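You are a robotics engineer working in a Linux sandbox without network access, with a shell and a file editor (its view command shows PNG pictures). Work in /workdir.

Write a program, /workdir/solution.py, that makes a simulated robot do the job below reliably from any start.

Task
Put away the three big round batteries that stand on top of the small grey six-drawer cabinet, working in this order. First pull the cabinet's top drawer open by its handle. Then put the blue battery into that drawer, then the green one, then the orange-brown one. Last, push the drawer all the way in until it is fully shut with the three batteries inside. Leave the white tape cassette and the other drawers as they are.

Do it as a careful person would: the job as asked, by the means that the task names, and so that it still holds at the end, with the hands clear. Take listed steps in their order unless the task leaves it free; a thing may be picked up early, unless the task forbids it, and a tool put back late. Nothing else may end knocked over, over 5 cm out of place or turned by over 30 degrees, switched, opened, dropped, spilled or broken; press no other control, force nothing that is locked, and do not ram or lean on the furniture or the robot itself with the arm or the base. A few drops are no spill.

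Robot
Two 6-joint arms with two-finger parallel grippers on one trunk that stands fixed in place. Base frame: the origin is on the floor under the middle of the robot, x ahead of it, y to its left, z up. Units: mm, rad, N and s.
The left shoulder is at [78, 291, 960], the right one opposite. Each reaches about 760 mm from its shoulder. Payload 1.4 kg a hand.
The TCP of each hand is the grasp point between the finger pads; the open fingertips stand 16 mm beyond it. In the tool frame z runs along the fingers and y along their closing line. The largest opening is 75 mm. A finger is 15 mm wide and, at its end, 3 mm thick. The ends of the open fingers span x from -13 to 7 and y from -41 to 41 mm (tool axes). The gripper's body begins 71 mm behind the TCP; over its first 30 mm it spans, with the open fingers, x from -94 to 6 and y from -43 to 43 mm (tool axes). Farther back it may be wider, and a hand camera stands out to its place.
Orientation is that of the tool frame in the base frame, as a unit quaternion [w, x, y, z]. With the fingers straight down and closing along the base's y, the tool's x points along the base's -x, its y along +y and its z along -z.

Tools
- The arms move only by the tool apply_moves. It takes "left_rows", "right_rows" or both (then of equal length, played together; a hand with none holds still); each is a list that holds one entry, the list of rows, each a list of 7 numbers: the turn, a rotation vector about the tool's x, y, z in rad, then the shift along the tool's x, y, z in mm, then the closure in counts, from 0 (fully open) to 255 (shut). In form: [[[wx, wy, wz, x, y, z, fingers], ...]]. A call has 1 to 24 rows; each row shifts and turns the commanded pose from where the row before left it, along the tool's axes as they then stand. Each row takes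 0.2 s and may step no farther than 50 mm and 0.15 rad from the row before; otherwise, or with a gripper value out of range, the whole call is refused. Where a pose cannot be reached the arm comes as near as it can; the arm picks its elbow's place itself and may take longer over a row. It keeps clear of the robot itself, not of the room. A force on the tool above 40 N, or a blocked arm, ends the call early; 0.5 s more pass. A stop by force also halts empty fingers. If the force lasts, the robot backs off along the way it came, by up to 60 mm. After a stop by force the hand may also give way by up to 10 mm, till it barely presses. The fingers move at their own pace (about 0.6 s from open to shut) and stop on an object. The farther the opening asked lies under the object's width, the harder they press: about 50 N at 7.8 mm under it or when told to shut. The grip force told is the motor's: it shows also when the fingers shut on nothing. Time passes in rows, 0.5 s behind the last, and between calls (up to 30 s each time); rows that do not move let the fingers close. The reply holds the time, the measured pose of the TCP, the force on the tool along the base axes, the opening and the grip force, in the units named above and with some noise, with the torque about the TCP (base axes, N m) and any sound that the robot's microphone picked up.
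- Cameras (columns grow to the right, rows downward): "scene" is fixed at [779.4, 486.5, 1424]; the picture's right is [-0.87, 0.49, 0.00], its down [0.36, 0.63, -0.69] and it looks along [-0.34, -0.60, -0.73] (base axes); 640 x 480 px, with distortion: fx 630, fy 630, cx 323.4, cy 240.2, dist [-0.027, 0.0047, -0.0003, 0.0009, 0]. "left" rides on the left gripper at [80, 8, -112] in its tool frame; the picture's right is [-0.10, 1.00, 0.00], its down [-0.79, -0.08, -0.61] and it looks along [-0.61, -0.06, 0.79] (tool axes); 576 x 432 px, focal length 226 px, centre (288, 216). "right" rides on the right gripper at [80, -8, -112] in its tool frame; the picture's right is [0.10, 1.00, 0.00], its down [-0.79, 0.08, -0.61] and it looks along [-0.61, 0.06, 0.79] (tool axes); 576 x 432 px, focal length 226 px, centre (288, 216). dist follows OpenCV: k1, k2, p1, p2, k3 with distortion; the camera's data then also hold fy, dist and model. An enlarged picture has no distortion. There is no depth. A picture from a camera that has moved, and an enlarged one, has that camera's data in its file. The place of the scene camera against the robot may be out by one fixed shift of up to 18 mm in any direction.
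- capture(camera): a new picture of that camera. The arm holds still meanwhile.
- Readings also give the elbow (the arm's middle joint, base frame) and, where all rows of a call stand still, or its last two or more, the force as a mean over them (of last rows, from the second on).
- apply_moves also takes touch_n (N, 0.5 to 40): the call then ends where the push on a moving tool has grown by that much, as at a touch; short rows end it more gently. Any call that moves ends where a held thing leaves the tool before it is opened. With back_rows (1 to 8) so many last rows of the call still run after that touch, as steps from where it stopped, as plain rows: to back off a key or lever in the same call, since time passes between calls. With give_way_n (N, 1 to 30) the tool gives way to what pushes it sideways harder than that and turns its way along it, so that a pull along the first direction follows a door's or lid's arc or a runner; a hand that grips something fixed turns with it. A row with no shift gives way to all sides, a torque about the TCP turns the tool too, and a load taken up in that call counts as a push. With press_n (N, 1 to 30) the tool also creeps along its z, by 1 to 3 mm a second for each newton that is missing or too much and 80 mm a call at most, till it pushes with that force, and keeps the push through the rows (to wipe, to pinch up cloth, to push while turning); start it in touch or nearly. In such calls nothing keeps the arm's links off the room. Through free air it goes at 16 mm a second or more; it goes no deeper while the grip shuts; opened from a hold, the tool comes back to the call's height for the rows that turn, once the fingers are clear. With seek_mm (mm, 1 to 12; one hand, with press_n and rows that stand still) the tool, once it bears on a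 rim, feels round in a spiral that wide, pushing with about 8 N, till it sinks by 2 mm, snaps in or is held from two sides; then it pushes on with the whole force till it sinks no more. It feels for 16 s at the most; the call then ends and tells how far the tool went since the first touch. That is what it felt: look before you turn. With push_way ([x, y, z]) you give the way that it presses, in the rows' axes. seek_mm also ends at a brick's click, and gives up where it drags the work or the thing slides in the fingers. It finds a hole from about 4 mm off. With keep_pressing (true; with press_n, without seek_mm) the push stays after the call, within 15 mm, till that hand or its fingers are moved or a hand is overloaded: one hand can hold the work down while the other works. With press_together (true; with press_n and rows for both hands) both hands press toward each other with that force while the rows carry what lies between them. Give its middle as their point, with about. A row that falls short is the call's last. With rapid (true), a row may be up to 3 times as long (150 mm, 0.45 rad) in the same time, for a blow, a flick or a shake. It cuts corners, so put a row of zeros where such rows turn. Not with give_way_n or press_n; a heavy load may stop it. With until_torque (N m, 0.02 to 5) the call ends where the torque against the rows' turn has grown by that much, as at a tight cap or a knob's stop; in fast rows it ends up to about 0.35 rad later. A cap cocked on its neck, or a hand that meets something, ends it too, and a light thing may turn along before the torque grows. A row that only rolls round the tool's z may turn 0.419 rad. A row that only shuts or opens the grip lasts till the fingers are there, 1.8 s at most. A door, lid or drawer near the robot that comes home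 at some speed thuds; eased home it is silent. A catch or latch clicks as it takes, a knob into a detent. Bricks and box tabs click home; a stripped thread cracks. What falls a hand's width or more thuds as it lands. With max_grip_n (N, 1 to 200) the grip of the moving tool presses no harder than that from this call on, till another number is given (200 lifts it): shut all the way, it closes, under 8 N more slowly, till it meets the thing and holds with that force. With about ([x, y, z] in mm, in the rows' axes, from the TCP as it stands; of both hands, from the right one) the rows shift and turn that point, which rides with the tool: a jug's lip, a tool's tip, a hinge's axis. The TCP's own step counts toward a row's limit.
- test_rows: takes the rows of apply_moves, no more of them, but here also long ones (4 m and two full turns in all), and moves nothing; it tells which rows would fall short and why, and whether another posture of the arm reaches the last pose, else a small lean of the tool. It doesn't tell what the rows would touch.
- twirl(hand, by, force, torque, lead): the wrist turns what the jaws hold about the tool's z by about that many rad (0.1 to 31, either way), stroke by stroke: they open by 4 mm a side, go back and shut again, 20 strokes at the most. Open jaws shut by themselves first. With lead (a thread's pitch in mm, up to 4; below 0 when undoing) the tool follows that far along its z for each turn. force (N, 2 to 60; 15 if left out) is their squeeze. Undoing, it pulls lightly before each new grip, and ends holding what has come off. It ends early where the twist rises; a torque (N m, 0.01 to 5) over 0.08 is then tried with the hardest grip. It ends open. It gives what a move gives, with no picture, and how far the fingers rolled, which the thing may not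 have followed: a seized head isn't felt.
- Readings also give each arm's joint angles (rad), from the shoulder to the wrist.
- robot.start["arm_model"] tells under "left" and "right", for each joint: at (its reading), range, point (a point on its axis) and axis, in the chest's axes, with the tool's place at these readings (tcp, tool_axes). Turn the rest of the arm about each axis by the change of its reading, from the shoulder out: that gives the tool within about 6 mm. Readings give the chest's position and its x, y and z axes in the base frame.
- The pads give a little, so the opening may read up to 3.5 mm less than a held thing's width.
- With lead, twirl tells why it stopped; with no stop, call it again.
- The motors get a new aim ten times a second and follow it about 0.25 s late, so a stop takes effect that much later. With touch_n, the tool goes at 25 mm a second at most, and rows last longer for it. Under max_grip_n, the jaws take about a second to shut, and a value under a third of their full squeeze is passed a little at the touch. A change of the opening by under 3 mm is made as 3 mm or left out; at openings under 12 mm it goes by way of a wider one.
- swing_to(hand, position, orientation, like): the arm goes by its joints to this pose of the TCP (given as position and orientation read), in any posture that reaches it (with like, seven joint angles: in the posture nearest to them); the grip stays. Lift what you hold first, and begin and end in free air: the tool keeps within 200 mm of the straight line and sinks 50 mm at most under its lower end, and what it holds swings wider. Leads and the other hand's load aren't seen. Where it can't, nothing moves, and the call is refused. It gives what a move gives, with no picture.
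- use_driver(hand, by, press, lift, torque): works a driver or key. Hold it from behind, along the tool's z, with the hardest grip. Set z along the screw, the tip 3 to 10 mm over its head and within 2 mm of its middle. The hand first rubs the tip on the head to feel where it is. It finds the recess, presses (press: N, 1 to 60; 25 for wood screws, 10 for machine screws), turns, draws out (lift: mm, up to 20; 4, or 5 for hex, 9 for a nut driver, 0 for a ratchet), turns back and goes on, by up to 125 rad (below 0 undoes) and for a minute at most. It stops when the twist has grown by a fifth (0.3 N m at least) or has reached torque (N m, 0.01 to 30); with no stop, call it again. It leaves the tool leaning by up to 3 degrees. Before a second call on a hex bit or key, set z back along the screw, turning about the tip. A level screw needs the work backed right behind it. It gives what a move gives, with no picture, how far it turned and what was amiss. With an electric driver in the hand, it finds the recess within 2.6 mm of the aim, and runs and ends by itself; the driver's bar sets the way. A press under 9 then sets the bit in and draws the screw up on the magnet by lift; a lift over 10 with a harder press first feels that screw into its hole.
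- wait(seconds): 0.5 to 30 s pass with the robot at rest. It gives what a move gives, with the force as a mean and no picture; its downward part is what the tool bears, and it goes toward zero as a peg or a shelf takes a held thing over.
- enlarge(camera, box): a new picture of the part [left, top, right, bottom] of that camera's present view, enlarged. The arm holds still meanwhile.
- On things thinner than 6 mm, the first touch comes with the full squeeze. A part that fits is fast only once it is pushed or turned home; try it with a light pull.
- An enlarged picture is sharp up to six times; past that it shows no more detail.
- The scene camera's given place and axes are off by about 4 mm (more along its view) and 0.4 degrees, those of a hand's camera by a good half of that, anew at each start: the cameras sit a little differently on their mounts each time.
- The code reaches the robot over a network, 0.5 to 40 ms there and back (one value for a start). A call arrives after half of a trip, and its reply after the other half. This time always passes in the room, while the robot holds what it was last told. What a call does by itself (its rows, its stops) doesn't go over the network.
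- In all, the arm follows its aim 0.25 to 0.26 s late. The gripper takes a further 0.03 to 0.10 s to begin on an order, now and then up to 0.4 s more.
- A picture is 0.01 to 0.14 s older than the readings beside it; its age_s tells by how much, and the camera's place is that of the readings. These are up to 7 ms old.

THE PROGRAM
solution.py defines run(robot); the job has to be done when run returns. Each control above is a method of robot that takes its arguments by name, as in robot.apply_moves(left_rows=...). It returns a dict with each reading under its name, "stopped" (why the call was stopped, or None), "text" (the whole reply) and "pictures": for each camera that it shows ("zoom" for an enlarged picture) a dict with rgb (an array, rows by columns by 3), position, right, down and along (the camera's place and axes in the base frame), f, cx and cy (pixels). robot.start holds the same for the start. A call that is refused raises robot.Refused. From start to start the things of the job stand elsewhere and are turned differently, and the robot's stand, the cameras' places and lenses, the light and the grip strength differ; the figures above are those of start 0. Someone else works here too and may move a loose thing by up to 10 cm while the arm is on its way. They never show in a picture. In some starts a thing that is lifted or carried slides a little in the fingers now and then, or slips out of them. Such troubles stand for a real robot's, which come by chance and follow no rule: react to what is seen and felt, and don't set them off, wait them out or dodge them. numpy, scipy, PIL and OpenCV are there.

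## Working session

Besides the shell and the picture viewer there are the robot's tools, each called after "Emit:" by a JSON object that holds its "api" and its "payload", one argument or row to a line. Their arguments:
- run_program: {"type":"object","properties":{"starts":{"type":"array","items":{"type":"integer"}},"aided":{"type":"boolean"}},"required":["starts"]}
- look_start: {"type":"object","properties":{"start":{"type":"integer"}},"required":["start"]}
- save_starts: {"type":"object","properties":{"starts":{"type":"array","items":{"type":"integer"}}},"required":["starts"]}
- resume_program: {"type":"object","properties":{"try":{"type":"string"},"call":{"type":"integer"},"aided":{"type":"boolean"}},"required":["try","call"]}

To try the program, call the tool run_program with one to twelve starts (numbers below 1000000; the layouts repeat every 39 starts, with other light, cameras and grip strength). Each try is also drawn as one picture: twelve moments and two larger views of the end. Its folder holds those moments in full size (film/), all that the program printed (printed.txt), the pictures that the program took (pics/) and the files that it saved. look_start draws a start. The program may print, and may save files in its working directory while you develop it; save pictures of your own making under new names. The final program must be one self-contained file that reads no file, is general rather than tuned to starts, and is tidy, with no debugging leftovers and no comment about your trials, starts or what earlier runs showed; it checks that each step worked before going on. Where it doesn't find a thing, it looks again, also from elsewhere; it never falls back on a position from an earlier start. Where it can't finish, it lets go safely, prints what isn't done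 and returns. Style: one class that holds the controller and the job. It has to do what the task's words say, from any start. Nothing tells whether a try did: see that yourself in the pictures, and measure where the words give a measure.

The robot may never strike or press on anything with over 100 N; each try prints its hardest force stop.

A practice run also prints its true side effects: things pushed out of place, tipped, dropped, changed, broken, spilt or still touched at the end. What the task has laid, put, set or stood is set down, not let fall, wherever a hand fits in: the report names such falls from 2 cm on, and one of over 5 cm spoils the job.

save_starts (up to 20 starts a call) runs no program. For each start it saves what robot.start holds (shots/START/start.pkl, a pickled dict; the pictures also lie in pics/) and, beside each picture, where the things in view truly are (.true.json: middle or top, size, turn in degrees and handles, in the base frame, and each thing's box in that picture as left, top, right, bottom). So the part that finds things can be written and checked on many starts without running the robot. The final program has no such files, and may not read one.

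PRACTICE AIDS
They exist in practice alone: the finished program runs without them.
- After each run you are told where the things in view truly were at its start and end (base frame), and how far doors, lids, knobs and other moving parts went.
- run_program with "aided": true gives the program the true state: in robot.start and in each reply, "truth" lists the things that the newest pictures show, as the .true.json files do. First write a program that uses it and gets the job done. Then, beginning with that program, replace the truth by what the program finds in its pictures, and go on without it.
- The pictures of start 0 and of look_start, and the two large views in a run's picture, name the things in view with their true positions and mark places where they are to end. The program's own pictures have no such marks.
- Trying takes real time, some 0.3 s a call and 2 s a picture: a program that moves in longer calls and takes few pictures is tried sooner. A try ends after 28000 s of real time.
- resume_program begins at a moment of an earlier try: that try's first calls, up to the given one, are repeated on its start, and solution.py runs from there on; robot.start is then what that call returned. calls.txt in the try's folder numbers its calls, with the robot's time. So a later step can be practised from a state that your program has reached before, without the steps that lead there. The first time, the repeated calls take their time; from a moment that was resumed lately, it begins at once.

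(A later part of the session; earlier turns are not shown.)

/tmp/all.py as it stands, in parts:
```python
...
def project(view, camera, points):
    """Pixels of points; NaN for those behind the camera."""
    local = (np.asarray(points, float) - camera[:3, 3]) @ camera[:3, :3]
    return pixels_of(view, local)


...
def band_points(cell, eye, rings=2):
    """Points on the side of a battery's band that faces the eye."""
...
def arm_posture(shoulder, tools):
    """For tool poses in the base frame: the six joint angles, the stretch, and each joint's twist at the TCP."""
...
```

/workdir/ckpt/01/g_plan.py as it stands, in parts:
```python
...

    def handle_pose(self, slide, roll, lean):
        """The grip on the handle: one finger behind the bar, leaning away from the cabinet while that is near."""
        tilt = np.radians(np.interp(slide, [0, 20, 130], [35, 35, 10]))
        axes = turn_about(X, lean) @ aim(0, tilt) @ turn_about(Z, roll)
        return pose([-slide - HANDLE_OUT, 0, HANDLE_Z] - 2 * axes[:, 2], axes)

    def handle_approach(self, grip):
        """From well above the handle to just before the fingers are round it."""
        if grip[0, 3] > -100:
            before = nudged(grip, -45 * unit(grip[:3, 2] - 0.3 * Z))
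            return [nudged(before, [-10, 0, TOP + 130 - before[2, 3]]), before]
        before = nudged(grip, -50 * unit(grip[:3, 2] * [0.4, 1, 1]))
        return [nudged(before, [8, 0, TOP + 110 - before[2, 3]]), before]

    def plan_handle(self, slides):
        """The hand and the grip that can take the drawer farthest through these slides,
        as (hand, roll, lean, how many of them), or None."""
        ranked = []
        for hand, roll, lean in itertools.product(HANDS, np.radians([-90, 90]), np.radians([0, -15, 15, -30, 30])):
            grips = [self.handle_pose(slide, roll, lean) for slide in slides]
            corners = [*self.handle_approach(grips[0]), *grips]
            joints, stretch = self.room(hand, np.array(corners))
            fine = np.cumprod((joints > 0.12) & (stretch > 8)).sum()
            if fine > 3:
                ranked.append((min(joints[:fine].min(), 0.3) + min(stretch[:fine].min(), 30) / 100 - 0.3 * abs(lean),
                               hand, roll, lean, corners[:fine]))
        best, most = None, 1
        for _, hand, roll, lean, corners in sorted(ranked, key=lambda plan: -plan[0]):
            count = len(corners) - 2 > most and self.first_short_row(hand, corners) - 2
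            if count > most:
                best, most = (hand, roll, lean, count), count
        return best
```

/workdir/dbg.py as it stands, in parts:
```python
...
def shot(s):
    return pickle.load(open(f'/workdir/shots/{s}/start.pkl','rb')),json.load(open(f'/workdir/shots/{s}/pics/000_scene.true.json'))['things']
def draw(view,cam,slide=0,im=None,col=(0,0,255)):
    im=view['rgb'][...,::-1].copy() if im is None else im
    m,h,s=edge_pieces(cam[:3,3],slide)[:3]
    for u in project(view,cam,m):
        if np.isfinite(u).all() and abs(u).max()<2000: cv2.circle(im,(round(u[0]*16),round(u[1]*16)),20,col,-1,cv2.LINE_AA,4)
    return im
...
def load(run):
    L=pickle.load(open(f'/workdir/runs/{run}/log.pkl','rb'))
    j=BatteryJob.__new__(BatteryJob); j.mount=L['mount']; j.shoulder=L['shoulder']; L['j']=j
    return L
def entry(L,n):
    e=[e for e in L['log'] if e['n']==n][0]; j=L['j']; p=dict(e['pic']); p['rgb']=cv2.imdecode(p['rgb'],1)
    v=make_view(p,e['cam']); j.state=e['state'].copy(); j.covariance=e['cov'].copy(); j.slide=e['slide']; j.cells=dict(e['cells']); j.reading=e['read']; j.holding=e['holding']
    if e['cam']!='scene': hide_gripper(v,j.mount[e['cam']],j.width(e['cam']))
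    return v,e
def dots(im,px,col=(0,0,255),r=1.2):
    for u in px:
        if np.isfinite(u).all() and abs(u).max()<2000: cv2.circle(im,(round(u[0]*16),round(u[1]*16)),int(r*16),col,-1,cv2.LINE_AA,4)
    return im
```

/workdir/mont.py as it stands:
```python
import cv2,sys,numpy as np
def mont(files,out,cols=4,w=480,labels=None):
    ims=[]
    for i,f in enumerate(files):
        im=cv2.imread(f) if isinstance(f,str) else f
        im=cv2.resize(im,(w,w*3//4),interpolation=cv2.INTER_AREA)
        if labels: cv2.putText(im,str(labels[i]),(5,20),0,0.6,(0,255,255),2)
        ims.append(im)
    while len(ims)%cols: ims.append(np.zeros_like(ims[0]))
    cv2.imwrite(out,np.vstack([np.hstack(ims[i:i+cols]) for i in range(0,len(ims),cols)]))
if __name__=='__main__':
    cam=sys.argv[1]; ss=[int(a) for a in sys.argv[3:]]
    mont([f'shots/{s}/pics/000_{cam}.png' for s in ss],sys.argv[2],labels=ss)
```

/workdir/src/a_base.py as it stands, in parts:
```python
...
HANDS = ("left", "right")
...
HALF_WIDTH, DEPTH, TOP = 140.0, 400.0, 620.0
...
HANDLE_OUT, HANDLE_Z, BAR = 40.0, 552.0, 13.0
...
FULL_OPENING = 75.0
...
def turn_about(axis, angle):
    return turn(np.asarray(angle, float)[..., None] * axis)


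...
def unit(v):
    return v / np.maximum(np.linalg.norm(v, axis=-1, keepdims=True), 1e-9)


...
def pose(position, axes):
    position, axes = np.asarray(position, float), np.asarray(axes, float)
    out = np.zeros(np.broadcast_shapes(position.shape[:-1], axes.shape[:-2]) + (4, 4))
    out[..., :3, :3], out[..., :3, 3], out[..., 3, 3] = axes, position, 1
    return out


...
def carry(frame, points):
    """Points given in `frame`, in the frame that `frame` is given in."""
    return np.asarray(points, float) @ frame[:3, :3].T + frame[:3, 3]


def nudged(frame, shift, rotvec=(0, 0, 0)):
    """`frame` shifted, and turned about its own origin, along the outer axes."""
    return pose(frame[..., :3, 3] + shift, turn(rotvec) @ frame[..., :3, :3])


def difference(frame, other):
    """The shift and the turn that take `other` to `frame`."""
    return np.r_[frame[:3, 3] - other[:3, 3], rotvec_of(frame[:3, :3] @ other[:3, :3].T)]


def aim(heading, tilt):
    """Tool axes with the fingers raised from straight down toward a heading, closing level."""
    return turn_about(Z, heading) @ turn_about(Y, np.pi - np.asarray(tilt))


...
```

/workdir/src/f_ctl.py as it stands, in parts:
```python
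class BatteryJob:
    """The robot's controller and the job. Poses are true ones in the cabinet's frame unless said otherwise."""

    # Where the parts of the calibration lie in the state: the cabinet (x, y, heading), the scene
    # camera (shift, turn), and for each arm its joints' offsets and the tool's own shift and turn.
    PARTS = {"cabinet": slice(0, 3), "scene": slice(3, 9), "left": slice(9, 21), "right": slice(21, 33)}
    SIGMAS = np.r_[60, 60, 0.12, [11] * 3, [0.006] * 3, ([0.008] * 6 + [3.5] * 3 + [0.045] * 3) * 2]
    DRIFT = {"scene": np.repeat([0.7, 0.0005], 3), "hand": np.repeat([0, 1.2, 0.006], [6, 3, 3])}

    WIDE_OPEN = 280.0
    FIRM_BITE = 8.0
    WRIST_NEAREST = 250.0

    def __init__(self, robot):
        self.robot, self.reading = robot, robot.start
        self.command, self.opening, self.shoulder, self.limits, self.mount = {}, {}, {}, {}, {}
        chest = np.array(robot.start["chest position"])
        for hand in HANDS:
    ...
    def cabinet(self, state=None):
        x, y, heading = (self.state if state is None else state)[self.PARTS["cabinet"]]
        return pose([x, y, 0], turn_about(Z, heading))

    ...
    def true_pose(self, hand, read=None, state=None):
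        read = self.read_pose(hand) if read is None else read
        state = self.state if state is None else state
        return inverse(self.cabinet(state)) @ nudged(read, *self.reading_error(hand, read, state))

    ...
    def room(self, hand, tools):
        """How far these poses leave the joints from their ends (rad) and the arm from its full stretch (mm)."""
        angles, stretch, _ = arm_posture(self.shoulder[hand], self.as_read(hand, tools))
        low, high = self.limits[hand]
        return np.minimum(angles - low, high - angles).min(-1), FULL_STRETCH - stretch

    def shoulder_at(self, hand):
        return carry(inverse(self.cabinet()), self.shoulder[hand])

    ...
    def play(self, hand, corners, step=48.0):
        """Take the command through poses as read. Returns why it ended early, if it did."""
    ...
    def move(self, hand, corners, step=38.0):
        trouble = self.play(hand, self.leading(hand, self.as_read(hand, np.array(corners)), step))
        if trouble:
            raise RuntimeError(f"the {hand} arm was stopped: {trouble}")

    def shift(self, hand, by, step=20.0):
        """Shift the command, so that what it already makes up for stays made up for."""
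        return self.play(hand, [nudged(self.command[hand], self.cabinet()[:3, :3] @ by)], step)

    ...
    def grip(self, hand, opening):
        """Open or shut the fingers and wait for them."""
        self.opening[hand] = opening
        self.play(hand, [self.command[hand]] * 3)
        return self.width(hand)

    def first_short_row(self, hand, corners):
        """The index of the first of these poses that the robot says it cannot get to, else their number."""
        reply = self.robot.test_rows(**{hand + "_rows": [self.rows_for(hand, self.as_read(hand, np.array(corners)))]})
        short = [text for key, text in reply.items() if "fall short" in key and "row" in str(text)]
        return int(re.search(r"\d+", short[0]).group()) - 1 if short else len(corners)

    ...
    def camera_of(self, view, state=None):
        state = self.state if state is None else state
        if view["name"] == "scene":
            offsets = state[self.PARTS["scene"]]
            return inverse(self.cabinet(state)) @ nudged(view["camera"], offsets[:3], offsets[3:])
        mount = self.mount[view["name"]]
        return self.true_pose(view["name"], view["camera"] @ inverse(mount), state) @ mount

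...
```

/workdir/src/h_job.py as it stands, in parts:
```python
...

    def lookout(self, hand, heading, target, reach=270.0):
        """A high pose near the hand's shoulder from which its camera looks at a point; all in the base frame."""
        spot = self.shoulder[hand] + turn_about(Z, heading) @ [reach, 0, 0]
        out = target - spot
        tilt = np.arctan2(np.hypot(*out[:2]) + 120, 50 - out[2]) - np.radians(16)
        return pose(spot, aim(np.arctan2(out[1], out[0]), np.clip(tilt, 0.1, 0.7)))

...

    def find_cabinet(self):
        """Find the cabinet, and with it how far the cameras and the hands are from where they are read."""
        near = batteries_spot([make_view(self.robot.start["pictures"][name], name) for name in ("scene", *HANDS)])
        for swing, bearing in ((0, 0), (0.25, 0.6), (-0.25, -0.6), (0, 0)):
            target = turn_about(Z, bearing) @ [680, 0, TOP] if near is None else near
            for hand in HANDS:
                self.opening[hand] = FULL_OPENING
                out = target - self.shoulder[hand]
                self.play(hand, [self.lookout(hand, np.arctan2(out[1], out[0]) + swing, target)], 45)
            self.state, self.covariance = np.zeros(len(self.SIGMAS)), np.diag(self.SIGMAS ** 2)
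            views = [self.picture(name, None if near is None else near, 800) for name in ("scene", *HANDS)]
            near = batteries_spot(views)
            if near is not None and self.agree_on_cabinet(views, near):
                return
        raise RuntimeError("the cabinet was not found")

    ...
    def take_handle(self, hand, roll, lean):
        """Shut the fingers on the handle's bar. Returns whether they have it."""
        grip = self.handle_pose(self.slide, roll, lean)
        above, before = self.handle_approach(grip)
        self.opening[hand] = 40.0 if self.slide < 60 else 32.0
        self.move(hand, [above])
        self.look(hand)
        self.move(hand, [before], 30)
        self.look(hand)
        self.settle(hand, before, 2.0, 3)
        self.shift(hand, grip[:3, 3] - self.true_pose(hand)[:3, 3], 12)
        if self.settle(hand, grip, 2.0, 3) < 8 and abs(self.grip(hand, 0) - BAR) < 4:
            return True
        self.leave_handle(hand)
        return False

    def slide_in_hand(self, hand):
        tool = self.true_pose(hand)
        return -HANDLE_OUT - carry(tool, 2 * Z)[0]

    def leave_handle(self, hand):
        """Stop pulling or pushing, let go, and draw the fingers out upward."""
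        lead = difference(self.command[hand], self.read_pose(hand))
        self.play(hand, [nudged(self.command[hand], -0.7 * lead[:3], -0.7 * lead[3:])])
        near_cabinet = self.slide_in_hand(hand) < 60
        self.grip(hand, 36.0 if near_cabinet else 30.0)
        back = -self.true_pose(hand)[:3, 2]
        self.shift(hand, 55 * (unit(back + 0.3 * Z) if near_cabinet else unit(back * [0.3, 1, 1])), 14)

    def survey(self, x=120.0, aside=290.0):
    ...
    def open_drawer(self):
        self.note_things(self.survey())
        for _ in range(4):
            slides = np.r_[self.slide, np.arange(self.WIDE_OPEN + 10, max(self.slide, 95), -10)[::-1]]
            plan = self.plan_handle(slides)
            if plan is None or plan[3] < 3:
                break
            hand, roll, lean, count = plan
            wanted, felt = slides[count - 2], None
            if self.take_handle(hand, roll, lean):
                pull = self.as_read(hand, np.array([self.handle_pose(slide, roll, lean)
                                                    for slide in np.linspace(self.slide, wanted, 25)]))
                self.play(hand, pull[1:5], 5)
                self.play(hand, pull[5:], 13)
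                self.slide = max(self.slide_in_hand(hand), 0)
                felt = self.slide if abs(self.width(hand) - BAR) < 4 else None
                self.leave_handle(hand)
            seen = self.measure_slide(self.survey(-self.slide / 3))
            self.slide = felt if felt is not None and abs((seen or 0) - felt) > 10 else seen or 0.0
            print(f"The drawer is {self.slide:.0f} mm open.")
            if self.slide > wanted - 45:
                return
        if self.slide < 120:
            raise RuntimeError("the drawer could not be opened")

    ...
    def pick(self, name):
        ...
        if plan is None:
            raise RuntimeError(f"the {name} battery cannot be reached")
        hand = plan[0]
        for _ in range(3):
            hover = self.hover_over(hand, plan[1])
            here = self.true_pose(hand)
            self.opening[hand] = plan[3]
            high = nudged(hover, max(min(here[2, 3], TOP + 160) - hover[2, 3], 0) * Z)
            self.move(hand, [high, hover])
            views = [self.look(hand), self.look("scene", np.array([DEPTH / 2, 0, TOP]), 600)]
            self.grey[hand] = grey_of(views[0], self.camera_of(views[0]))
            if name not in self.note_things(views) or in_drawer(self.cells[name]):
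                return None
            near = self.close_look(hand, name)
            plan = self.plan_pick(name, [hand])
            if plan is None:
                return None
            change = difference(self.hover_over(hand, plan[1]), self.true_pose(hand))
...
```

Emit:
{"api": "run_program", "payload": {
  "starts": [1,16,18,28,32,9],
  "aided": true
}}

```text
start 1: the program ran to its end; ended at 71 s after 66 calls; force stops 0; side effects: test cell on the floor; picture: runs/010_start1/film.png
truly, at the start (base frame, mm): top manuals cabinet drawer middle [698.0, -70.0, 537.0], slid to 0.0 (shut 0.0, open 315.0); d cell middle [789.0, -197.0, 650.0], turned 92.0 degrees; d cell middle [621.0, -68.0, 650.0], turned 101.0 degrees; d cell middle [632.0, 19.0, 650.0], turned 133.0 degrees; dehumidifier power button middle [612.0, -515.0, 920.0], slid to -0.0 (shut 0.0, open 4.0)
truly, at the end (base frame, mm): top manuals cabinet drawer middle [438.0, -70.0, 537.0], slid to 259.4 (shut 0.0, open 315.0); d cell middle [921.0, -301.0, 15.0], turned -142.0 degrees; top manuals cabinet drawer inside top [512.0, -70.0, 516.0], turned -90.0 degrees; d cell middle [621.0, -68.0, 650.0], turned 101.0 degrees; d cell middle [632.0, 19.0, 650.0], turned 133.0 degrees; dehumidifier power button middle [612.0, -515.0, 920.0], slid to -0.0 (shut 0.0, open 4.0)
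truly, parts that move: top manuals cabinet drawer slides from 0 (shut) to 315 (open) mm: 0 at the start, 0 to 259.4 on the way, 259.4 at the end; dehumidifier power button slides from 0 (shut) to 4 (open) mm: -0 at the start, -0 to -0 on the way, -0 at the end; furnace burner door turns from 0 (shut) to 100 (open) degrees: 0 at the start, 0 to 0 on the way, 0 at the end; second manuals cabinet drawer slides from 0 (shut) to 315 (open) mm: 0 at the start, 0 to 0 on the way, 0 at the end; third manuals cabinet drawer slides from 0 (shut) to 315 (open) mm: 0 at the start, 0 to 0 on the way, 0 at the end; fourth manuals cabinet drawer slides from 0 (shut) to 315 (open) mm: 0 at the start, 0 to 0 on the way, 0 at the end; fifth manuals cabinet drawer slides from 0 (shut) to 315 (open) mm: 0 at the start, 0 to 0 on the way, 0 at the end; furnace service switch turns from 0 (shut) to 50 (open) degrees: 50 at the start, 50 to 50 on the way, 50 at the end
The drawer is 260 mm open.
Stopped, because the blue battery is nowhere to be seen. Not done: put the blue battery in; put the green battery in; put the orange-brown battery in; shut the drawer.

start 16: the program ran to its end; ended at 9 s after 6 calls; force stops 0; side effects: furnace door is still touched; picture: runs/010_start16/film.png
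truly, at the start (base frame, mm): top manuals cabinet drawer middle [648.0, -170.0, 537.0], slid to 0.0 (shut 0.0, open 315.0); d cell middle [716.0, -147.0, 650.0], turned 177.0 degrees; d cell middle [783.0, -166.0, 650.0], turned 167.0 degrees; d cell middle [770.0, -97.0, 650.0], turned 155.0 degrees; furnace service switch middle [425.0, 398.0, 780.0], turned to 50.0 degrees (shut 0.0, open 50.0)
truly, at the end (base frame, mm): top manuals cabinet drawer middle [648.0, -170.0, 537.0], slid to 0.0 (shut 0.0, open 315.0); d cell middle [716.0, -147.0, 650.0], turned 177.0 degrees; d cell middle [783.0, -166.0, 650.0], turned 167.0 degrees; d cell middle [770.0, -97.0, 650.0], turned 155.0 degrees; furnace service switch middle [425.0, 398.0, 780.0], turned to 50.0 degrees (shut 0.0, open 50.0); furnace burner door middle [248.0, 443.0, 1160.0], turned to -0.0 degrees (shut 0.0, open 100.0)
truly, parts that move: top manuals cabinet drawer slides from 0 (shut) to 315 (open) mm: 0 at the start, 0 to 0 on the way, 0 at the end; furnace service switch turns from 0 (shut) to 50 (open) degrees: 50 at the start, 50 to 50 on the way, 50 at the end; furnace burner door turns from 0 (shut) to 100 (open) degrees: -0 at the start, -0 to -0 on the way, -0 at the end
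Stopped, because the left arm was stopped: stopped in row 2 (left hand): the arm was blocked (forearm on something outside); the commanded pose is now the measured one. Not done: open the top drawer; put the blue battery in; put the green battery in; put the orange-brown battery in; shut the drawer.

start 18: the program ran to its end; ended at 100 s after 109 calls; force stops 0; side effects: none; picture: runs/010_start18/film.png
truly, at the start (base frame, mm): top manuals cabinet drawer middle [598.0, -120.0, 537.0], slid to 0.0 (shut 0.0, open 315.0); d cell middle [592.0, -79.0, 650.0], turned 54.0 degrees; d cell middle [707.0, 2.0, 650.0], turned -141.0 degrees; d cell middle [563.0, 5.0, 650.0], turned -93.0 degrees; dehumidifier power button middle [512.0, -565.0, 920.0], slid to -0.0 (shut 0.0, open 4.0); furnace service switch middle [375.0, 448.0, 780.0], turned to 50.0 degrees (shut 0.0, open 50.0)
truly, at the end (base frame, mm): top manuals cabinet drawer middle [598.0, -120.0, 537.0], slid to 0.0 (shut 0.0, open 315.0); d cell middle [592.0, -79.0, 650.0], turned 54.0 degrees; d cell middle [707.0, 2.0, 650.0], turned -141.0 degrees; d cell middle [563.0, 5.0, 650.0], turned -93.0 degrees; dehumidifier power button middle [512.0, -565.0, 920.0], slid to -0.0 (shut 0.0, open 4.0); furnace burner door middle [198.0, 493.0, 1160.0], turned to 0.0 degrees (shut 0.0, open 100.0)
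truly, parts that move: top manuals cabinet drawer slides from 0 (shut) to 315 (open) mm: 0 at the start, 0 to 0 on the way, 0 at the end; dehumidifier power button slides from 0 (shut) to 4 (open) mm: -0 at the start, -0 to -0 on the way, -0 at the end; furnace service switch turns from 0 (shut) to 50 (open) degrees: 50 at the start, 50 to 50 on the way, 50 at the end; furnace burner door turns from 0 (shut) to 100 (open) degrees: 0 at the start, 0 to 0 on the way, 0 at the end; second manuals cabinet drawer slides from 0 (shut) to 315 (open) mm: 0 at the start, 0 to 0 on the way, 0 at the end; third manuals cabinet drawer slides from 0 (shut) to 315 (open) mm: 0 at the start, 0 to 0 on the way, 0 at the end; fourth manuals cabinet drawer slides from 0 (shut) to 315 (open) mm: 0 at the start, 0 to 0 on the way, 0 at the end; fifth manuals cabinet drawer slides from 0 (shut) to 315 (open) mm: 0 at the start, 0 to 0 on the way, 0 at the end
The drawer is 0 mm open.
The drawer is 0 mm open.
The drawer is 0 mm open.
The drawer is 0 mm open.
Stopped, because the drawer could not be opened. Not done: open the top drawer; put the blue battery in; put the green battery in; put the orange-brown battery in; shut the drawer.

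start 28: the program ran to its end; ended at 83 s after 101 calls; force stops 0; side effects: none; picture: runs/010_start28/film.png
truly, at the start (base frame, mm): top manuals cabinet drawer middle [648.0, -70.0, 537.0], slid to 0.0 (shut 0.0, open 315.0); d cell middle [575.0, -186.0, 650.0], turned -60.0 degrees; d cell middle [604.0, -21.0, 650.0], turned -75.0 degrees; d cell middle [595.0, 51.0, 650.0], turned -92.0 degrees; dehumidifier power button middle [562.0, -515.0, 920.0], slid to -0.0 (shut 0.0, open 4.0)
truly, at the end (base frame, mm): top manuals cabinet drawer middle [648.0, -70.0, 537.0], slid to 0.0 (shut 0.0, open 315.0); d cell middle [575.0, -186.0, 650.0], turned -60.0 degrees; d cell middle [604.0, -21.0, 650.0], turned -75.0 degrees; d cell middle [595.0, 51.0, 650.0], turned -92.0 degrees; dehumidifier power button middle [562.0, -515.0, 920.0], slid to -0.0 (shut 0.0, open 4.0); furnace burner door middle [248.0, 543.0, 1160.0], turned to 0.0 degrees (shut 0.0, open 100.0)
truly, parts that move: top manuals cabinet drawer slides from 0 (shut) to 315 (open) mm: 0 at the start, 0 to 0 on the way, 0 at the end; dehumidifier power button slides from 0 (shut) to 4 (open) mm: -0 at the start, -0 to -0 on the way, -0 at the end; furnace burner door turns from 0 (shut) to 100 (open) degrees: 0 at the start, 0 to 0 on the way, 0 at the end; second manuals cabinet drawer slides from 0 (shut) to 315 (open) mm: 0 at the start, 0 to 0 on the way, 0 at the end; third manuals cabinet drawer slides from 0 (shut) to 315 (open) mm: 0 at the start, 0 to 0 on the way, 0 at the end; fourth manuals cabinet drawer slides from 0 (shut) to 315 (open) mm: 0 at the start, 0 to 0 on the way, 0 at the end; fifth manuals cabinet drawer slides from 0 (shut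) to 315 (open) mm: 0 at the start, 0 to 0 on the way, 0 at the end
The drawer is 0 mm open.
The drawer is 0 mm open.
The drawer is 0 mm open.
The drawer is 0 mm open.
Stopped, because the drawer could not be opened. Not done: open the top drawer; put the blue battery in; put the green battery in; put the orange-brown battery in; shut the drawer.

start 32: the program ran to its end; ended at 155 s after 144 calls; force stops 0; side effects: none; picture: runs/010_start32/film.png
truly, at the start (base frame, mm): top manuals cabinet drawer middle [698.0, -70.0, 537.0], slid to 0.0 (shut 0.0, open 315.0); d cell middle [604.0, -190.0, 650.0], turned 103.0 degrees; d cell middle [707.0, -190.0, 650.0], turned 41.0 degrees; d cell middle [605.0, -41.0, 650.0], turned -6.0 degrees; dehumidifier power button middle [612.0, -515.0, 920.0], slid to -0.0 (shut 0.0, open 4.0)
truly, at the end (base frame, mm): top manuals cabinet drawer middle [698.0, -70.0, 537.0], slid to 0.0 (shut 0.0, open 315.0); d cell middle [778.0, -24.0, 545.0], turned 120.0 degrees; dehumidifier power button middle [612.0, -515.0, 920.0], slid to -0.0 (shut 0.0, open 4.0); furnace service switch middle [475.0, 498.0, 780.0], turned to 50.0 degrees (shut 0.0, open 50.0); furnace burner door middle [298.0, 543.0, 1160.0], turned to 0.0 degrees (shut 0.0, open 100.0)
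truly, parts that move: top manuals cabinet drawer slides from 0 (shut) to 315 (open) mm: 0 at the start, 0 to 262.7 on the way, 0 at the end; dehumidifier power button slides from 0 (shut) to 4 (open) mm: -0 at the start, -0 to -0 on the way, -0 at the end; furnace burner door turns from 0 (shut) to 100 (open) degrees: 0 at the start, 0 to 0 on the way, 0 at the end; second manuals cabinet drawer slides from 0 (shut) to 315 (open) mm: 0 at the start, 0 to 0 on the way, 0 at the end; third manuals cabinet drawer slides from 0 (shut) to 315 (open) mm: 0 at the start, 0 to 0 on the way, 0 at the end; fourth manuals cabinet drawer slides from 0 (shut) to 315 (open) mm: 0 at the start, 0 to 0 on the way, 0 at the end; fifth manuals cabinet drawer slides from 0 (shut) to 315 (open) mm: 0 at the start, 0 to 0 on the way, 0 at the end; furnace service switch turns from 0 (shut) to 50 (open) degrees: 50 at the start, 50 to 50 on the way, 50 at the end
The drawer is 263 mm open.
The blue battery is in the drawer.
The green battery is in the drawer.
The orange-brown battery is in the drawer.
The drawer is shut.

start 9: the program ran to its end; ended at 35 s after 26 calls; force stops 0; side effects: none; picture: runs/010_start9/film.png
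truly, at the start (base frame, mm): top manuals cabinet drawer middle [543.0, 444.0, 537.0], slid to 0.0 (shut 0.0, open 315.0); d cell middle [573.0, 502.0, 650.0], turned 136.0 degrees; d cell middle [532.0, 551.0, 650.0], turned -142.0 degrees; d cell middle [489.0, 506.0, 650.0], turned 44.0 degrees; new label tape cassette middle [635.0, 581.0, 630.0], turned 135.0 degrees
truly, at the end (base frame, mm): top manuals cabinet drawer middle [356.0, 257.0, 537.0], slid to 264.5 (shut 0.0, open 315.0); d cell middle [573.0, 502.0, 650.0], turned 136.0 degrees; top manuals cabinet drawer inside top [408.0, 309.0, 516.0], turned -45.0 degrees; d cell middle [532.0, 551.0, 650.0], turned -142.0 degrees; d cell middle [489.0, 506.0, 650.0], turned 44.0 degrees
truly, parts that move: top manuals cabinet drawer slides from 0 (shut) to 315 (open) mm: 0 at the start, 0 to 264.5 on the way, 264.5 at the end; furnace service switch turns from 0 (shut) to 50 (open) degrees: 50 at the start, 50 to 50 on the way, 50 at the end; furnace burner door turns from 0 (shut) to 100 (open) degrees: 0 at the start, 0 to 0 on the way, 0 at the end; second manuals cabinet drawer slides from 0 (shut) to 315 (open) mm: 0 at the start, 0 to 0 on the way, 0 at the end; third manuals cabinet drawer slides from 0 (shut) to 315 (open) mm: 0 at the start, 0 to 0 on the way, 0 at the end; fourth manuals cabinet drawer slides from 0 (shut) to 315 (open) mm: 0 at the start, 0 to 0 on the way, 0 at the end; fifth manuals cabinet drawer slides from 0 (shut) to 315 (open) mm: 0 at the start, 0 to 0 on the way, 0 at the end
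Stopped, because the left arm was stopped: row 1 (row 1: the arm would meet the robot's body; short by 43.0 mm and 0.052 rad). Not done: open the top drawer; put the blue battery in; put the green battery in; put the orange-brown battery in; shut the drawer.
```

```bash
cd /workdir; cat > tr.sh <<'E'
#!/bin/bash
# tr.sh run from to : trace lines
sed -n "${2:-1},${3:-999}p" runs/$1/trace.txt | sed -e 's/np.float64//g; s/ hand out of reach, approached as far as the arm can//; s/<find_cell<stow//; s/<stow//; s/<survey//; s/  */ /g; s/ [0-9]*\.[0-9]s$//' | awk '/TRUTH/{k=$0; sub(/TRUTH [0-9]+/,"",k); sub(/.slide.: [-0-9.]+,/,"",k); if(k==p && !ENVIRON["ALL"])next; p=k}1' | cut -c1-${W:-190}
E
chmod +x tr.sh; echo S1; ./tr.sh 010_start1 | awk '/plan_pick/{f=1}f' | head -32; echo S16; ./tr.sh 010_start16; echo S18; ./tr.sh 010_start18 | grep -v test | head -34; echo S28; ./tr.sh 010_start28 | grep -v test| head -34; echo S9;  ./tr.sh 010_start9 | tail -8
```

```text
S1
 > plan_pick right [ 193.1 -131.2 677.9] az 12 tilt 68 ((0.0), 75.0)
35 44.6 r 14 move<pick [ 169. -138. 747.4] F [-13 -2 5] w 74.8
 > calibrate 36 right 35 [-1.4 2.9 -1.8] [-0.3 0.1 2.1]
 > calibrate 37 scene 138
 > note_things b[ 208.2 -127.8 650.1] g[ 40. 1.1 650.1] o[ 51. 88.4 650.2] cass [281.6 -47.1 640. ]
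 > close_look True [ 202.5 -129. 650.1]
 > plan_pick right [ 191.7 -130.6 675.8] az 8 tilt 66 ((4.0), 75.0)
39 47.1 r 6 move<pick [ 192.1 -131. 682.2] F [-11 -2 5] w 74.8
 > close_look True [ 202.2 -128.9 650.1]
41 48.0 r 1 settle<pick [ 192.3 -131. 677. ] F [-7 -1 6] w 74.8
42 48.8 r 1 settle<pick [ 186.9 -131. 666.2] F [ 4 -1 -2] w 74.8
43 49.5 r 1 settle<pick [ 194.6 -129.9 684.3] F [-3 0 3] w 74.8
44 50.2 r 1 settle<pick [ 193.3 -129.7 680.3] F [0 0 2] w 74.8
45 51.9 r 3 grip<pick [ 188.3 -131. 667.9] F [-4 -1 1] w 0.0 heard: thud
 TRUTH 45 {'slide': 259.4, 'cells': [(316, -203, 33, 14), (41, 2, 650, 0), (52, 89, 650, 0)]}
46 53.6 r 3 grip<pick [ 189.1 -130.7 670. ] F [-2 -1 1] w 75.0
 TRUTH 46 {'slide': 259.4, 'cells': [(341, -231, 15, 90), (41, 2, 650, 0), (52, 89, 650, 0)]}
47 55.1 r 4 shift<park [ 185.8 -130.8 751.3] F [-8 -1 0] w 75.0
48 58.0 r 12 park [-258. -286.4 956.6] F [ 1 1 -4] w 75.0
 > calibrate 49 scene 153
 > calibrate 50 left 138 [ 0.7 -0.1 -5.2] [-0.6 -0.5 2. ]
 > calibrate 51 right 125 [-1.3 2.5 -1.8] [ 0. -0.3 2.1]
 > note_things b?[ 202.2 -128.9 650.1] g[ 39.2 1. 650.1] o[ 50.6 87.6 650.1] cass [283.5 -33.3 640. ]
52 61.0 l 4 park [-263.5 291.7 962.5] F [-6 -2 -3] w 75.0
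53 62.3 r 4 park [-258.2 -286.4 963.6] F [-3 1 -2] w 75.0
 > calibrate 54 scene 157
 > calibrate 55 left 169 [-0.2 -0.9 -3.9] [-0.7 -0.3 2.2]
 > calibrate 56 right 165 [-0.7 2.5 -2.5] [ 0.4 -0. 2. ]
 > note_things b?[ 202.2 -128.9 650.1] g[ 39.7 1.1 650.2] o[ 50.4 87.5 650.2] cass [283.4 -33.3 640. ]
57 65.7 l 6 park [-311.4 200.8 963.9] F [1 3 2] w 75.0
58 67.2 r 5 park [-252.1 -198.1 963.4] F [ 3 -2 2] w 75.0
 > calibrate 59 scene 164
S16
 TRUTH {'slide': 0.0, 'cells': [(186, 23, 650, 0), (253, 4, 650, 0), (240, 73, 650, 0)]}
1 2.5 l 7 find_cabinet [290. 149.2 949.1] F [ 0 1 -1] w 75.0 the left forearm leant on something, up to 26 N stops so far: 1 stopped in row 7 (left hand): the arm was blocked (forearm on som
2 4.2 r 6 find_cabinet [ 324.5 -242.3 960.5] F [3 1 2] w 75.0 the left forearm leant on something, up to 8 N stops so far: 1
 > calibrate 5 scene 156
 > calibrate 5 left 157 [ 1.7 -0.5 1.7] [-0.7 2.1 -0.8]
 > calibrate 5 right 98 [ 1. -4. -2.4] [-0.4 1.1 -0.5]
 > calibrate 5 scene 156
 > calibrate 5 left 157 [ 1.7 -0.5 1.7] [-0.7 2.1 -0.8]
 > calibrate 5 right 98 [ 1. -4. -2.4] [-0.4 1.1 -0.5]
 > find_cabinet [ 528.1 -174.8] -0.2 err [-1.9 -4.8]
6 9.4 l 2 park<open_drawer [-242.9 329.1 938.7] F [6 1 1] w 75.0 the left forearm leant on something, up to 62 N hardest press of base, trunk or arm so far: 60 N stops so far: 2 stopped in r
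S18
 TRUTH {'slide': 0.0, 'cells': [(112, 41, 650, 0), (227, 122, 650, 0), (83, 125, 650, 0)]}
1 2.2 l 6 find_cabinet [296.2 168.1 960.2] F [ 3 -1 3] w 74.9
2 3.9 r 6 find_cabinet [ 300.5 -176.6 959.1] F [4 1 3] w 74.9
 > calibrate 5 scene 66
 > calibrate 5 left 0 [0. 0. 0.] [0. 0. 0.]
 > calibrate 5 right 0 [0. 0. 0.] [0. 0. 0.]
 > calibrate 5 scene 0
 > calibrate 5 left 93 [-4.4 0. -5.6] [ 0.3 2.2 -0.2]
 > calibrate 5 scene 0
 > calibrate 5 right 0 [0. 0. 0.] [0. 0. 0.]
 > calibrate 5 left 168 [ 1.1 -0. 1.6] [-0.6 2.1 0.3]
 > calibrate 5 scene 115
 > calibrate 5 right 91 [-0.6 -1.5 -0.4] [ 0.8 1.6 -5.3]
 > find_cabinet [ 478.8 -122.2] -0.0 err [-1.2 -2.2]
6 17.9 l 2 park<open_drawer [-185.1 293. 952.9] F [-4 0 -3] w 74.9
7 19.6 r 6 park<open_drawer [-174.3 -289.8 960.4] F [-4 4 -2] w 74.9
 > calibrate 8 scene 136
 > calibrate 9 left 159 [-0.4 1.2 0.5] [0.2 1.6 0.5]
 > calibrate 10 right 144 [-5.8 -2.1 -3.6] [ 0.4 -0.3 -5.2]
 > note_things b[111.4 41.2 649.9] g[227.7 121.4 650.1] o[ 82.4 125. 650.2] cass [341.4 0.1 640. ]
 > plan_handle right [-90. -30.] 220.0
18 24.8 r 12 move<take_handle<open_drawer [-72.1 17.3 750.9] F [-2 -2 3] w 40.0
 > calibrate 19 right 71 [-0.3 -3.5 -3. ] [ 0.3 0.3 -5.1]
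20 26.9 r 6 move<take_handle<open_drawer [-61.5 17.5 590.4] F [-3 -3 5] w 40.0
 > calibrate 21 right 62 [ 0.2 -1.8 -0.8] [ 0.5 0.1 -5.3]
22 27.8 r 1 settle<take_handle<open_drawer [-62. 16.2 588.3] F [ 0 0 -1] w 40.0
23 28.6 r 1 settle<take_handle<open_drawer [-63.7 13.4 587.4] F [-1 1 0] w 40.0
24 29.3 r 1 settle<take_handle<open_drawer [-64.3 12.7 587.6] F [-1 -1 -1] w 40.0
25 30.7 r 4 shift<take_handle<open_drawer [-37.8 4. 562.7] F [-2 -1 4] w 40.0
26 31.4 r 1 settle<take_handle<open_drawer [-39.7 2.8 553.2] F [1 0 0] w 40.0
27 32.2 r 1 settle<take_handle<open_drawer [-41.4 0.9 552.1] F [-1 0 4] w 40.0
 TRUTH 27 {'slide': -0.0, 'cells': [(112, 41, 650, 0), (227, 122, 650, 0), (83, 125, 650, 0)]}
28 33.5 r 3 grip<take_handle<open_drawer [-40.2 1.1 554.2] F [-6 1 5] w 17.6
29 34.3 r 1 leave_handle<take_handle<open_drawer [-40.9 0.6 554. ] F [-4 2 2] w 15.0
S28
 TRUTH {'slide': 0.0, 'cells': [(45, -116, 650, 0), (74, 49, 650, 0), (65, 121, 650, 0)]}
1 2.3 l 7 find_cabinet [273.4 131.9 961.6] F [ 0 -1 0] w 74.9
2 3.8 r 5 find_cabinet [ 314.7 -208.6 960.5] F [3 0 0] w 74.9
 > calibrate 5 scene 93
 > calibrate 5 left 111 [-3.4 -1.2 -3.9] [ 1.4 -3.3 -3.2]
 > calibrate 5 right 139 [-5.1 -1.9 6.2] [-0.3 1.1 -3.5]
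 > calibrate 5 scene 0
 > find_cabinet [538.6 -64.9] 0.7 err [8.6 5.1]
6 7.7 l 3 park<open_drawer [-222.6 286. 970.4] F [-1 -1 -3] w 74.9
7 9.0 r 4 park<open_drawer [-211.4 -287.5 957.7] F [-2 4 -2] w 74.9
 > calibrate 8 scene 112
 > calibrate 9 left 131 [ 7. -2.9 -4.3] [-0.1 -2.1 -2.2]
 > calibrate 10 right 150 [-9. -7.7 5.5] [-0. 0.3 -3. ]
 > note_things b[ 44.1 -116.5 649.8] g[ 72.9 48.8 650. ] o[ 64.4 121.3 650.1] cass [201.5 2.1 640. ]
 > plan_handle right [-90. -30.] 270.0
18 14.2 r 13 move<take_handle<open_drawer [-73.2 15. 749.5] F [-3 -6 3] w 40.0
 > calibrate 19 right 84 [-3.3 -5.1 6. ] [-0.1 0.3 -3.6]
20 16.2 r 6 move<take_handle<open_drawer [-63.2 13.2 591. ] F [-4 -8 7] w 40.0
 > calibrate 21 right 60 [-1.5 -4.5 6.3] [-0.3 0.2 -3.5]
22 17.1 r 1 settle<take_handle<open_drawer [-61.2 17.4 589.1] F [-4 -9 7] w 40.0
23 17.9 r 1 settle<take_handle<open_drawer [-62.6 15.3 587.6] F [1 1 0] w 40.0
24 18.6 r 1 settle<take_handle<open_drawer [-64.6 13. 586.1] F [-1 -3 1] w 40.0
25 19.9 r 4 shift<take_handle<open_drawer [-40.1 6.5 561. ] F [-5 -5 6] w 40.0
26 20.7 r 1 settle<take_handle<open_drawer [-40.6 1.5 554.4] F [-4 -6 6] w 40.0
27 22.0 r 3 grip<take_handle<open_drawer [-40. 0.5 556.2] F [-7 -3 8] w 17.3
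 TRUTH 27 {'slide': -0.0, 'cells': [(45, -116, 650, 0), (74, 49, 650, 0), (65, 121, 650, 0)]}
28 22.8 r 1 leave_handle<take_handle<open_drawer [-41. 0.8 556.5] F [-2 4 0] w 15.0
29 24.1 r 3 grip<leave_handle<take_handle<open_drawer [-39.7 -0.3 557.6] F [-2 -3 3] w 35.8
30 25.4 r 4 shift<leave_handle<take_handle<open_drawer [-68.6 15. 593.1] F [ 2 4 -5] w 35.8
31 26.4 l 2 park<open_drawer [-220.4 290.1 970.6] F [-3 0 -2] w 74.9
32 28.1 r 6 shift<park<open_drawer [-68.1 16.7 764.8] F [ 1 2 -2] w 35.8
33 30.5 r 9 park<open_drawer [-209.6 -288.5 955.6] F [-5 5 -3] w 74.9
 > calibrate 34 scene 113
 > calibrate 35 left 154 [ 9.6 -5.6 -6.1] [-0.7 -1.9 -2.1]
S9
19 28.5 l 20 open_drawer [-310.4 1.4 552.7] F [2 2 1] w 11.5
20 29.3 l 1 leave_handle<open_drawer [-309.6 1.3 552.3] F [0 1 0] w 11.5
21 30.6 l 3 grip<leave_handle<open_drawer [-310.5 2.3 552.3] F [0 1 1] w 30.5
22 32.0 l 4 shift<leave_handle<open_drawer [-314.6 3.2 604.3] F [ 1 0 -4] w 30.5
23 33.1 l 6 shift<park<open_drawer [-314.5 2.7 661.7] F [ 2 0 -3] w 30.5 left: row 3 (row 3: the arm would meet the robot's body; short by 22.0 mm and 0.0 rad)
24 33.9 l 1 shift<park<open_drawer [-301.3 4.7 661.7] F [ 1 -1 -2] w 30.5
25 34.6 l 4 shift<park<open_drawer [-301.1 2.7 666.8] F [-1 -2 -3] w 30.5 left: row 1 (row 1: the arm would meet the robot's body; short by 21.0 mm and 0.0 rad)
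26 35.4 l 11 park<open_drawer [-301.8 2.9 666.9] F [ 0 -1 -2] w 74.8 left: row 1 (row 1: the arm would meet the robot's body; short by 43.0 mm and 0.052 rad)
```

```bash
cd /workdir
python3 - <<'E'
exec(open('dbg.py').read())
L=load('010_start1'); j=L['j']; print(j.shoulder)
d,_=shot(1); print({k:v for k,v in d['arm_model']['right'].items()})
sh=j.shoulder['left']
for r,z,t in itertools.product((270,330,360),(960,920,890),(0.3,0.6)):
    a,s,tw=arm_posture(sh,pose([sh[0]+r,sh[1],z],aim(0,t))); print(r,z,t,np.round(a[1:4],2).tolist())
ims=[]
for n in (36,38,40):
    v,e=entry(L,n); c=j.camera_of(v); im=draw(v,c,j.slide); 
    nx=[x for x in L['log'] if x['n']>n][0]; dots(im,project(v,c,band_points(nx['cells']['blue'],c[:3,3])),(0,255,0)); ims.append(im)
mont(ims,'v/m1.jpg',3,640)
E
```

```text
{'left': array([ 60. , 299.9, 960.1]), 'right': array([  60. , -300.1,  960.1])}
{'at': [0.28588, 0.23719, 0.0, 1.61565, 1.28666, 1.56137, 0.28397], 'range': [[-2.58309, 3.01942], [-1.53589, 2.05949], [0.0, 0.0], [0.03491, 3.05433], [-1.53589, 1.53589], [0.03491, 3.10669], [-2.05949, 2.05949]], 'point': [[60.0, -300.0, -40.9], [79.2, -294.3, 0.0], [79.2, -294.3, 0.0], [138.7, -276.9, 256.6], [380.5, -205.8, 246.1], [418.5, -194.6, 172.1], [380.6, -205.4, 136.8]], 'axis': [[0.0, 0.0, 1.0], [-0.282, 0.9594, 0.0], [0.0, 0.0, 0.0], [-0.282, 0.9594, 0.0], [-0.282, 0.9594, 0.0], [-0.9594, -0.282, -0.0021], [-0.0006, 0.0096, -1.0]], 'slides': [False, False, False, False, False, False, False], 'tcp': [336.5, -204.3, 5.8], 'tool_axes': [[-1.0, -0.0019, 0.0006], [-0.0019, 1.0, 0.0096], [-0.0006, 0.0096, -1.0]]}
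270 960 0.3 [-0.12, 2.0, 0.95]
270 960 0.6 [-0.39, 2.29, 0.65]
270 920 0.3 [-0.09, 2.14, 0.79]
270 920 0.6 [-0.36, 2.43, 0.48]
270 890 0.3 [-0.05, 2.23, 0.66]
270 890 0.6 [-0.32, 2.52, 0.33]
330 960 0.3 [0.11, 1.78, 0.95]
330 960 0.6 [-0.15, 2.11, 0.58]
330 920 0.3 [0.14, 1.91, 0.79]
330 920 0.6 [-0.11, 2.24, 0.41]
330 890 0.3 [0.17, 2.0, 0.68]
330 890 0.6 [-0.06, 2.33, 0.28]
360 960 0.3 [0.23, 1.64, 0.97]
360 960 0.6 [-0.03, 2.0, 0.57]
360 920 0.3 [0.25, 1.78, 0.82]
360 920 0.6 [0.01, 2.13, 0.4]
360 890 0.3 [0.28, 1.86, 0.7]
360 890 0.6 [0.05, 2.21, 0.28]
```

View /workdir/v/m1.jpg

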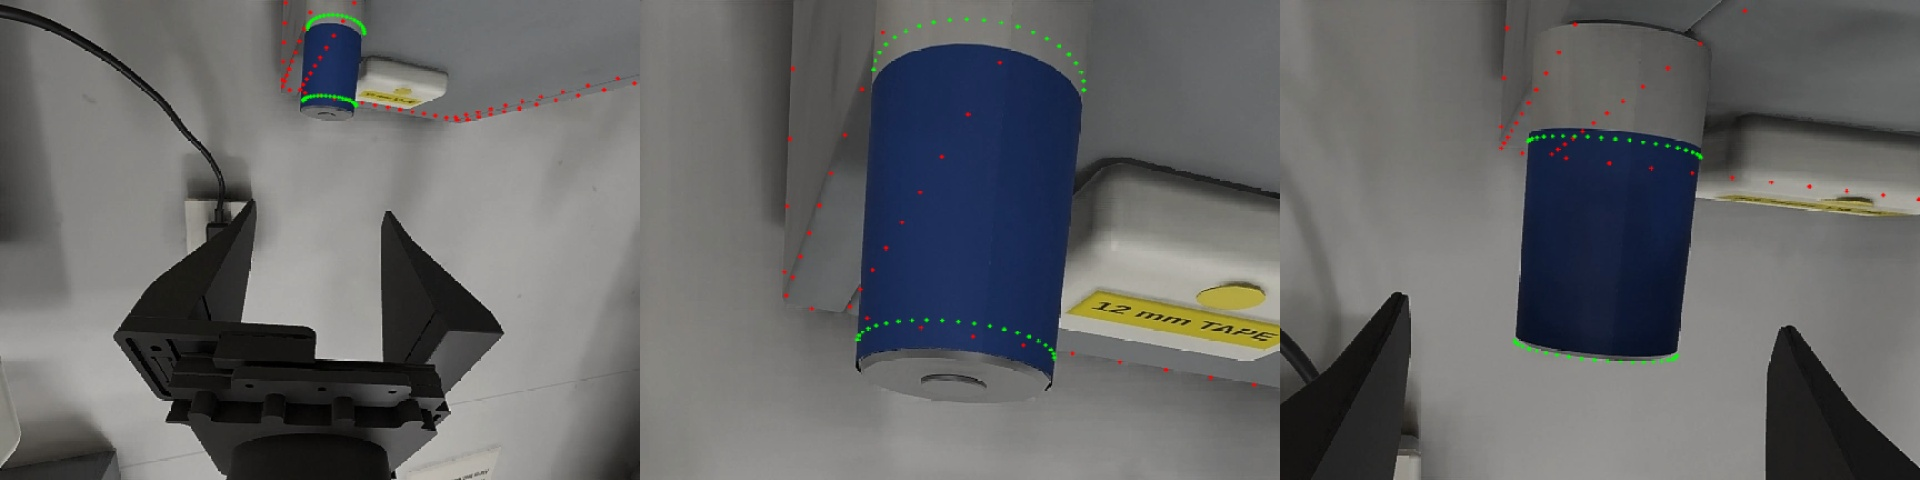

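```bash
cd /workdir; cat > ed.py <<'E'
def sub(f,a,b):
    f='src/'+f if not f.startswith(('src','dev','/')) else f
    s=open(f).read(); assert s.count(a)==1,(f,s.count(a),a); open(f,'w').write(s.replace(a,b))
def block(f,start,end,new):
    f='src/'+f; s=open(f).read(); a=s.index(start); b=s.index(end,a+1) if end else len(s); open(f,'w').write(s[:a]+new+s[b:])
E
python3 - <<'E'
from ed import *
sub('f_ctl.py','WIDE_OPEN = 280.0','WIDE_OPEN = 260.0\n    LOOKOUT_REACH = 350.0')
block('g_plan.py','    def handle_pose(',None,'''    def handle_pose(self, slide, roll, lean):
        """The grip on the handle: one finger behind the bar, leaning away from the cabinet while that is near."""
        tilt = np.radians(np.interp(slide, [0, 20, 130], [35, 35, 10]))
        axes = aim(0, tilt) @ turn_about(Z, roll) @ turn_about(Y, lean)
        return pose([-slide - HANDLE_OUT, 0, HANDLE_Z] - 2 * axes[:, 2], axes)

    def handle_approach(self, grip):
        """From well above the handle to just before the fingers are round it."""
        if grip[0, 3] > -100:
            before = nudged(grip, -45 * unit(grip[:3, 2] - 0.3 * Z))
            return [nudged(before, [-10, 0, TOP + 130 - before[2, 3]]), before]
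        before = nudged(grip, -50 * unit(grip[:3, 2] * [0.4, 1, 1]))
        return [nudged(before, [20, 0, TOP + 130 - before[2, 3]]), before]

    def plan_handle(self, slides):
        """The hand and the grip that can take the drawer farthest through these slides and get away from it,
        as (hand, roll, lean, how many of the slides), or None."""
        ranked = []
        for hand, roll, lean in itertools.product(HANDS, np.radians([-90, 90]), np.radians([0, -12, 12, -24, 24])):
            grips = np.array([self.handle_pose(slide, roll, lean) for slide in slides])
            approaches = np.array([self.handle_approach(grip) for grip in grips])
            joints, stretch = (np.minimum(a, b.min(1)) for a, b in zip(self.room(hand, grips), self.room(hand, approaches)))
            fine = np.cumprod((joints > 0.12) & (stretch > 8)).sum()
            if fine > 1:
                merit = min(joints[:fine].min(), 0.3) + min(stretch[:fine].min(), 30) / 100 - 0.3 * abs(lean)
                ranked.append((merit, hand, roll, lean, grips[:fine], approaches[:fine]))
        best, most = None, 1
        for _, hand, roll, lean, grips, approaches in sorted(ranked, key=lambda plan: -plan[0]):
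            count = len(grips)
            if count > most:
                count = self.first_short_row(hand, [*approaches[0], *grips]) - 2
            if count > most:
                count = self.first_short_row(hand, approaches[:count, 0])
            if count > most:
                best, most = (hand, roll, lean, count), count
        return best
''')
block('h_job.py','    def lookout(','    def find_cabinet(','''    def lookout(self, hand, heading, target):
        """A high pose, with the elbow not behind the shoulder, from which a hand's camera
        looks at a point; all in the base frame."""
        spot = self.shoulder[hand] + turn_about(Z, heading) @ [self.LOOKOUT_REACH, 0, -40]
        out = target - spot
        tilt = np.arctan2(np.hypot(*out[:2]) + 120, 50 - out[2]) - np.radians(16)
        return pose(spot, aim(np.arctan2(out[1], out[0]), np.clip(tilt, 0.1, 0.6)))

    def travel(self, hand, goal):
        """Move high over everything, and nearer the cabinet where the robot is in its own way."""
        here = self.true_pose(hand)
        half = nudged(here, *np.split(difference(goal, here) / 2, 2))
        ways = [[goal], *([nudged(half, by * X), goal] for by in (60, 130)),
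                *([nudged(here, by * X), nudged(goal, by * X), goal] for by in (60, 130))]
        self.move(hand, next((way for way in ways if self.first_short_row(hand, way) == len(way)), [goal]))

    def park(self, hand, x=120.0, aside=290.0):
        """Raise an empty hand and take it back to where it overlooks the cabinet from its own side."""
        for forward in (0, 25, 50):
            height = self.true_pose(hand)[2, 3] - TOP
            if height < 115:
                self.shift(hand, [forward, 0, 145 - height], 30)
        self.opening[hand] = FULL_OPENING
        across = (aside if hand == "left" else -aside) - self.shoulder_at(hand)[1]
        heading = self.state[2] + np.arcsin(np.clip(across / self.LOOKOUT_REACH, -0.75, 0.75))
        goal = self.true_pose(hand, self.lookout(hand, heading, carry(self.cabinet(), [x, 0, TOP])))
        if np.abs(difference(goal, self.true_pose(hand)) / np.repeat([25, 0.08], 3)).max() > 1:
            self.travel(hand, goal)

''')
sub('h_job.py','self.move(hand, [above])','self.travel(hand, above)')
sub('h_job.py','''            self.move(hand, [high, hover])
''','''            self.travel(hand, high)
            self.move(hand, [hover])
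''')
sub('h_job.py','''        near_cabinet = self.slide_in_hand(hand) < 60
        self.grip(hand, 36.0 if near_cabinet else 30.0)
        back = -self.true_pose(hand)[:3, 2]
        self.shift(hand, 55 * (unit(back + 0.3 * Z) if near_cabinet else unit(back * [0.3, 1, 1])), 14)
''','''        self.grip(hand, 36.0 if self.slide_in_hand(hand) < 60 else 30.0)
        above, before = self.handle_approach(self.true_pose(hand))
        self.shift(hand, before[:3, 3] - self.true_pose(hand)[:3, 3], 14)
        self.shift(hand, above[:3, 3] - self.true_pose(hand)[:3, 3] + 10 * Z, 30)
''')
sub('h_job.py','np.arange(self.WIDE_OPEN + 10, max(self.slide, 95), -10)','np.arange(self.WIDE_OPEN + 10, max(self.slide, 75), -10)')
sub('f_ctl.py','''        self.play(hand, [self.command[hand]] * 3)
        return''','''        self.play(hand, [self.command[hand]] * 4)
        return''')
E
./build.sh dev
```

```text
(no output)
```

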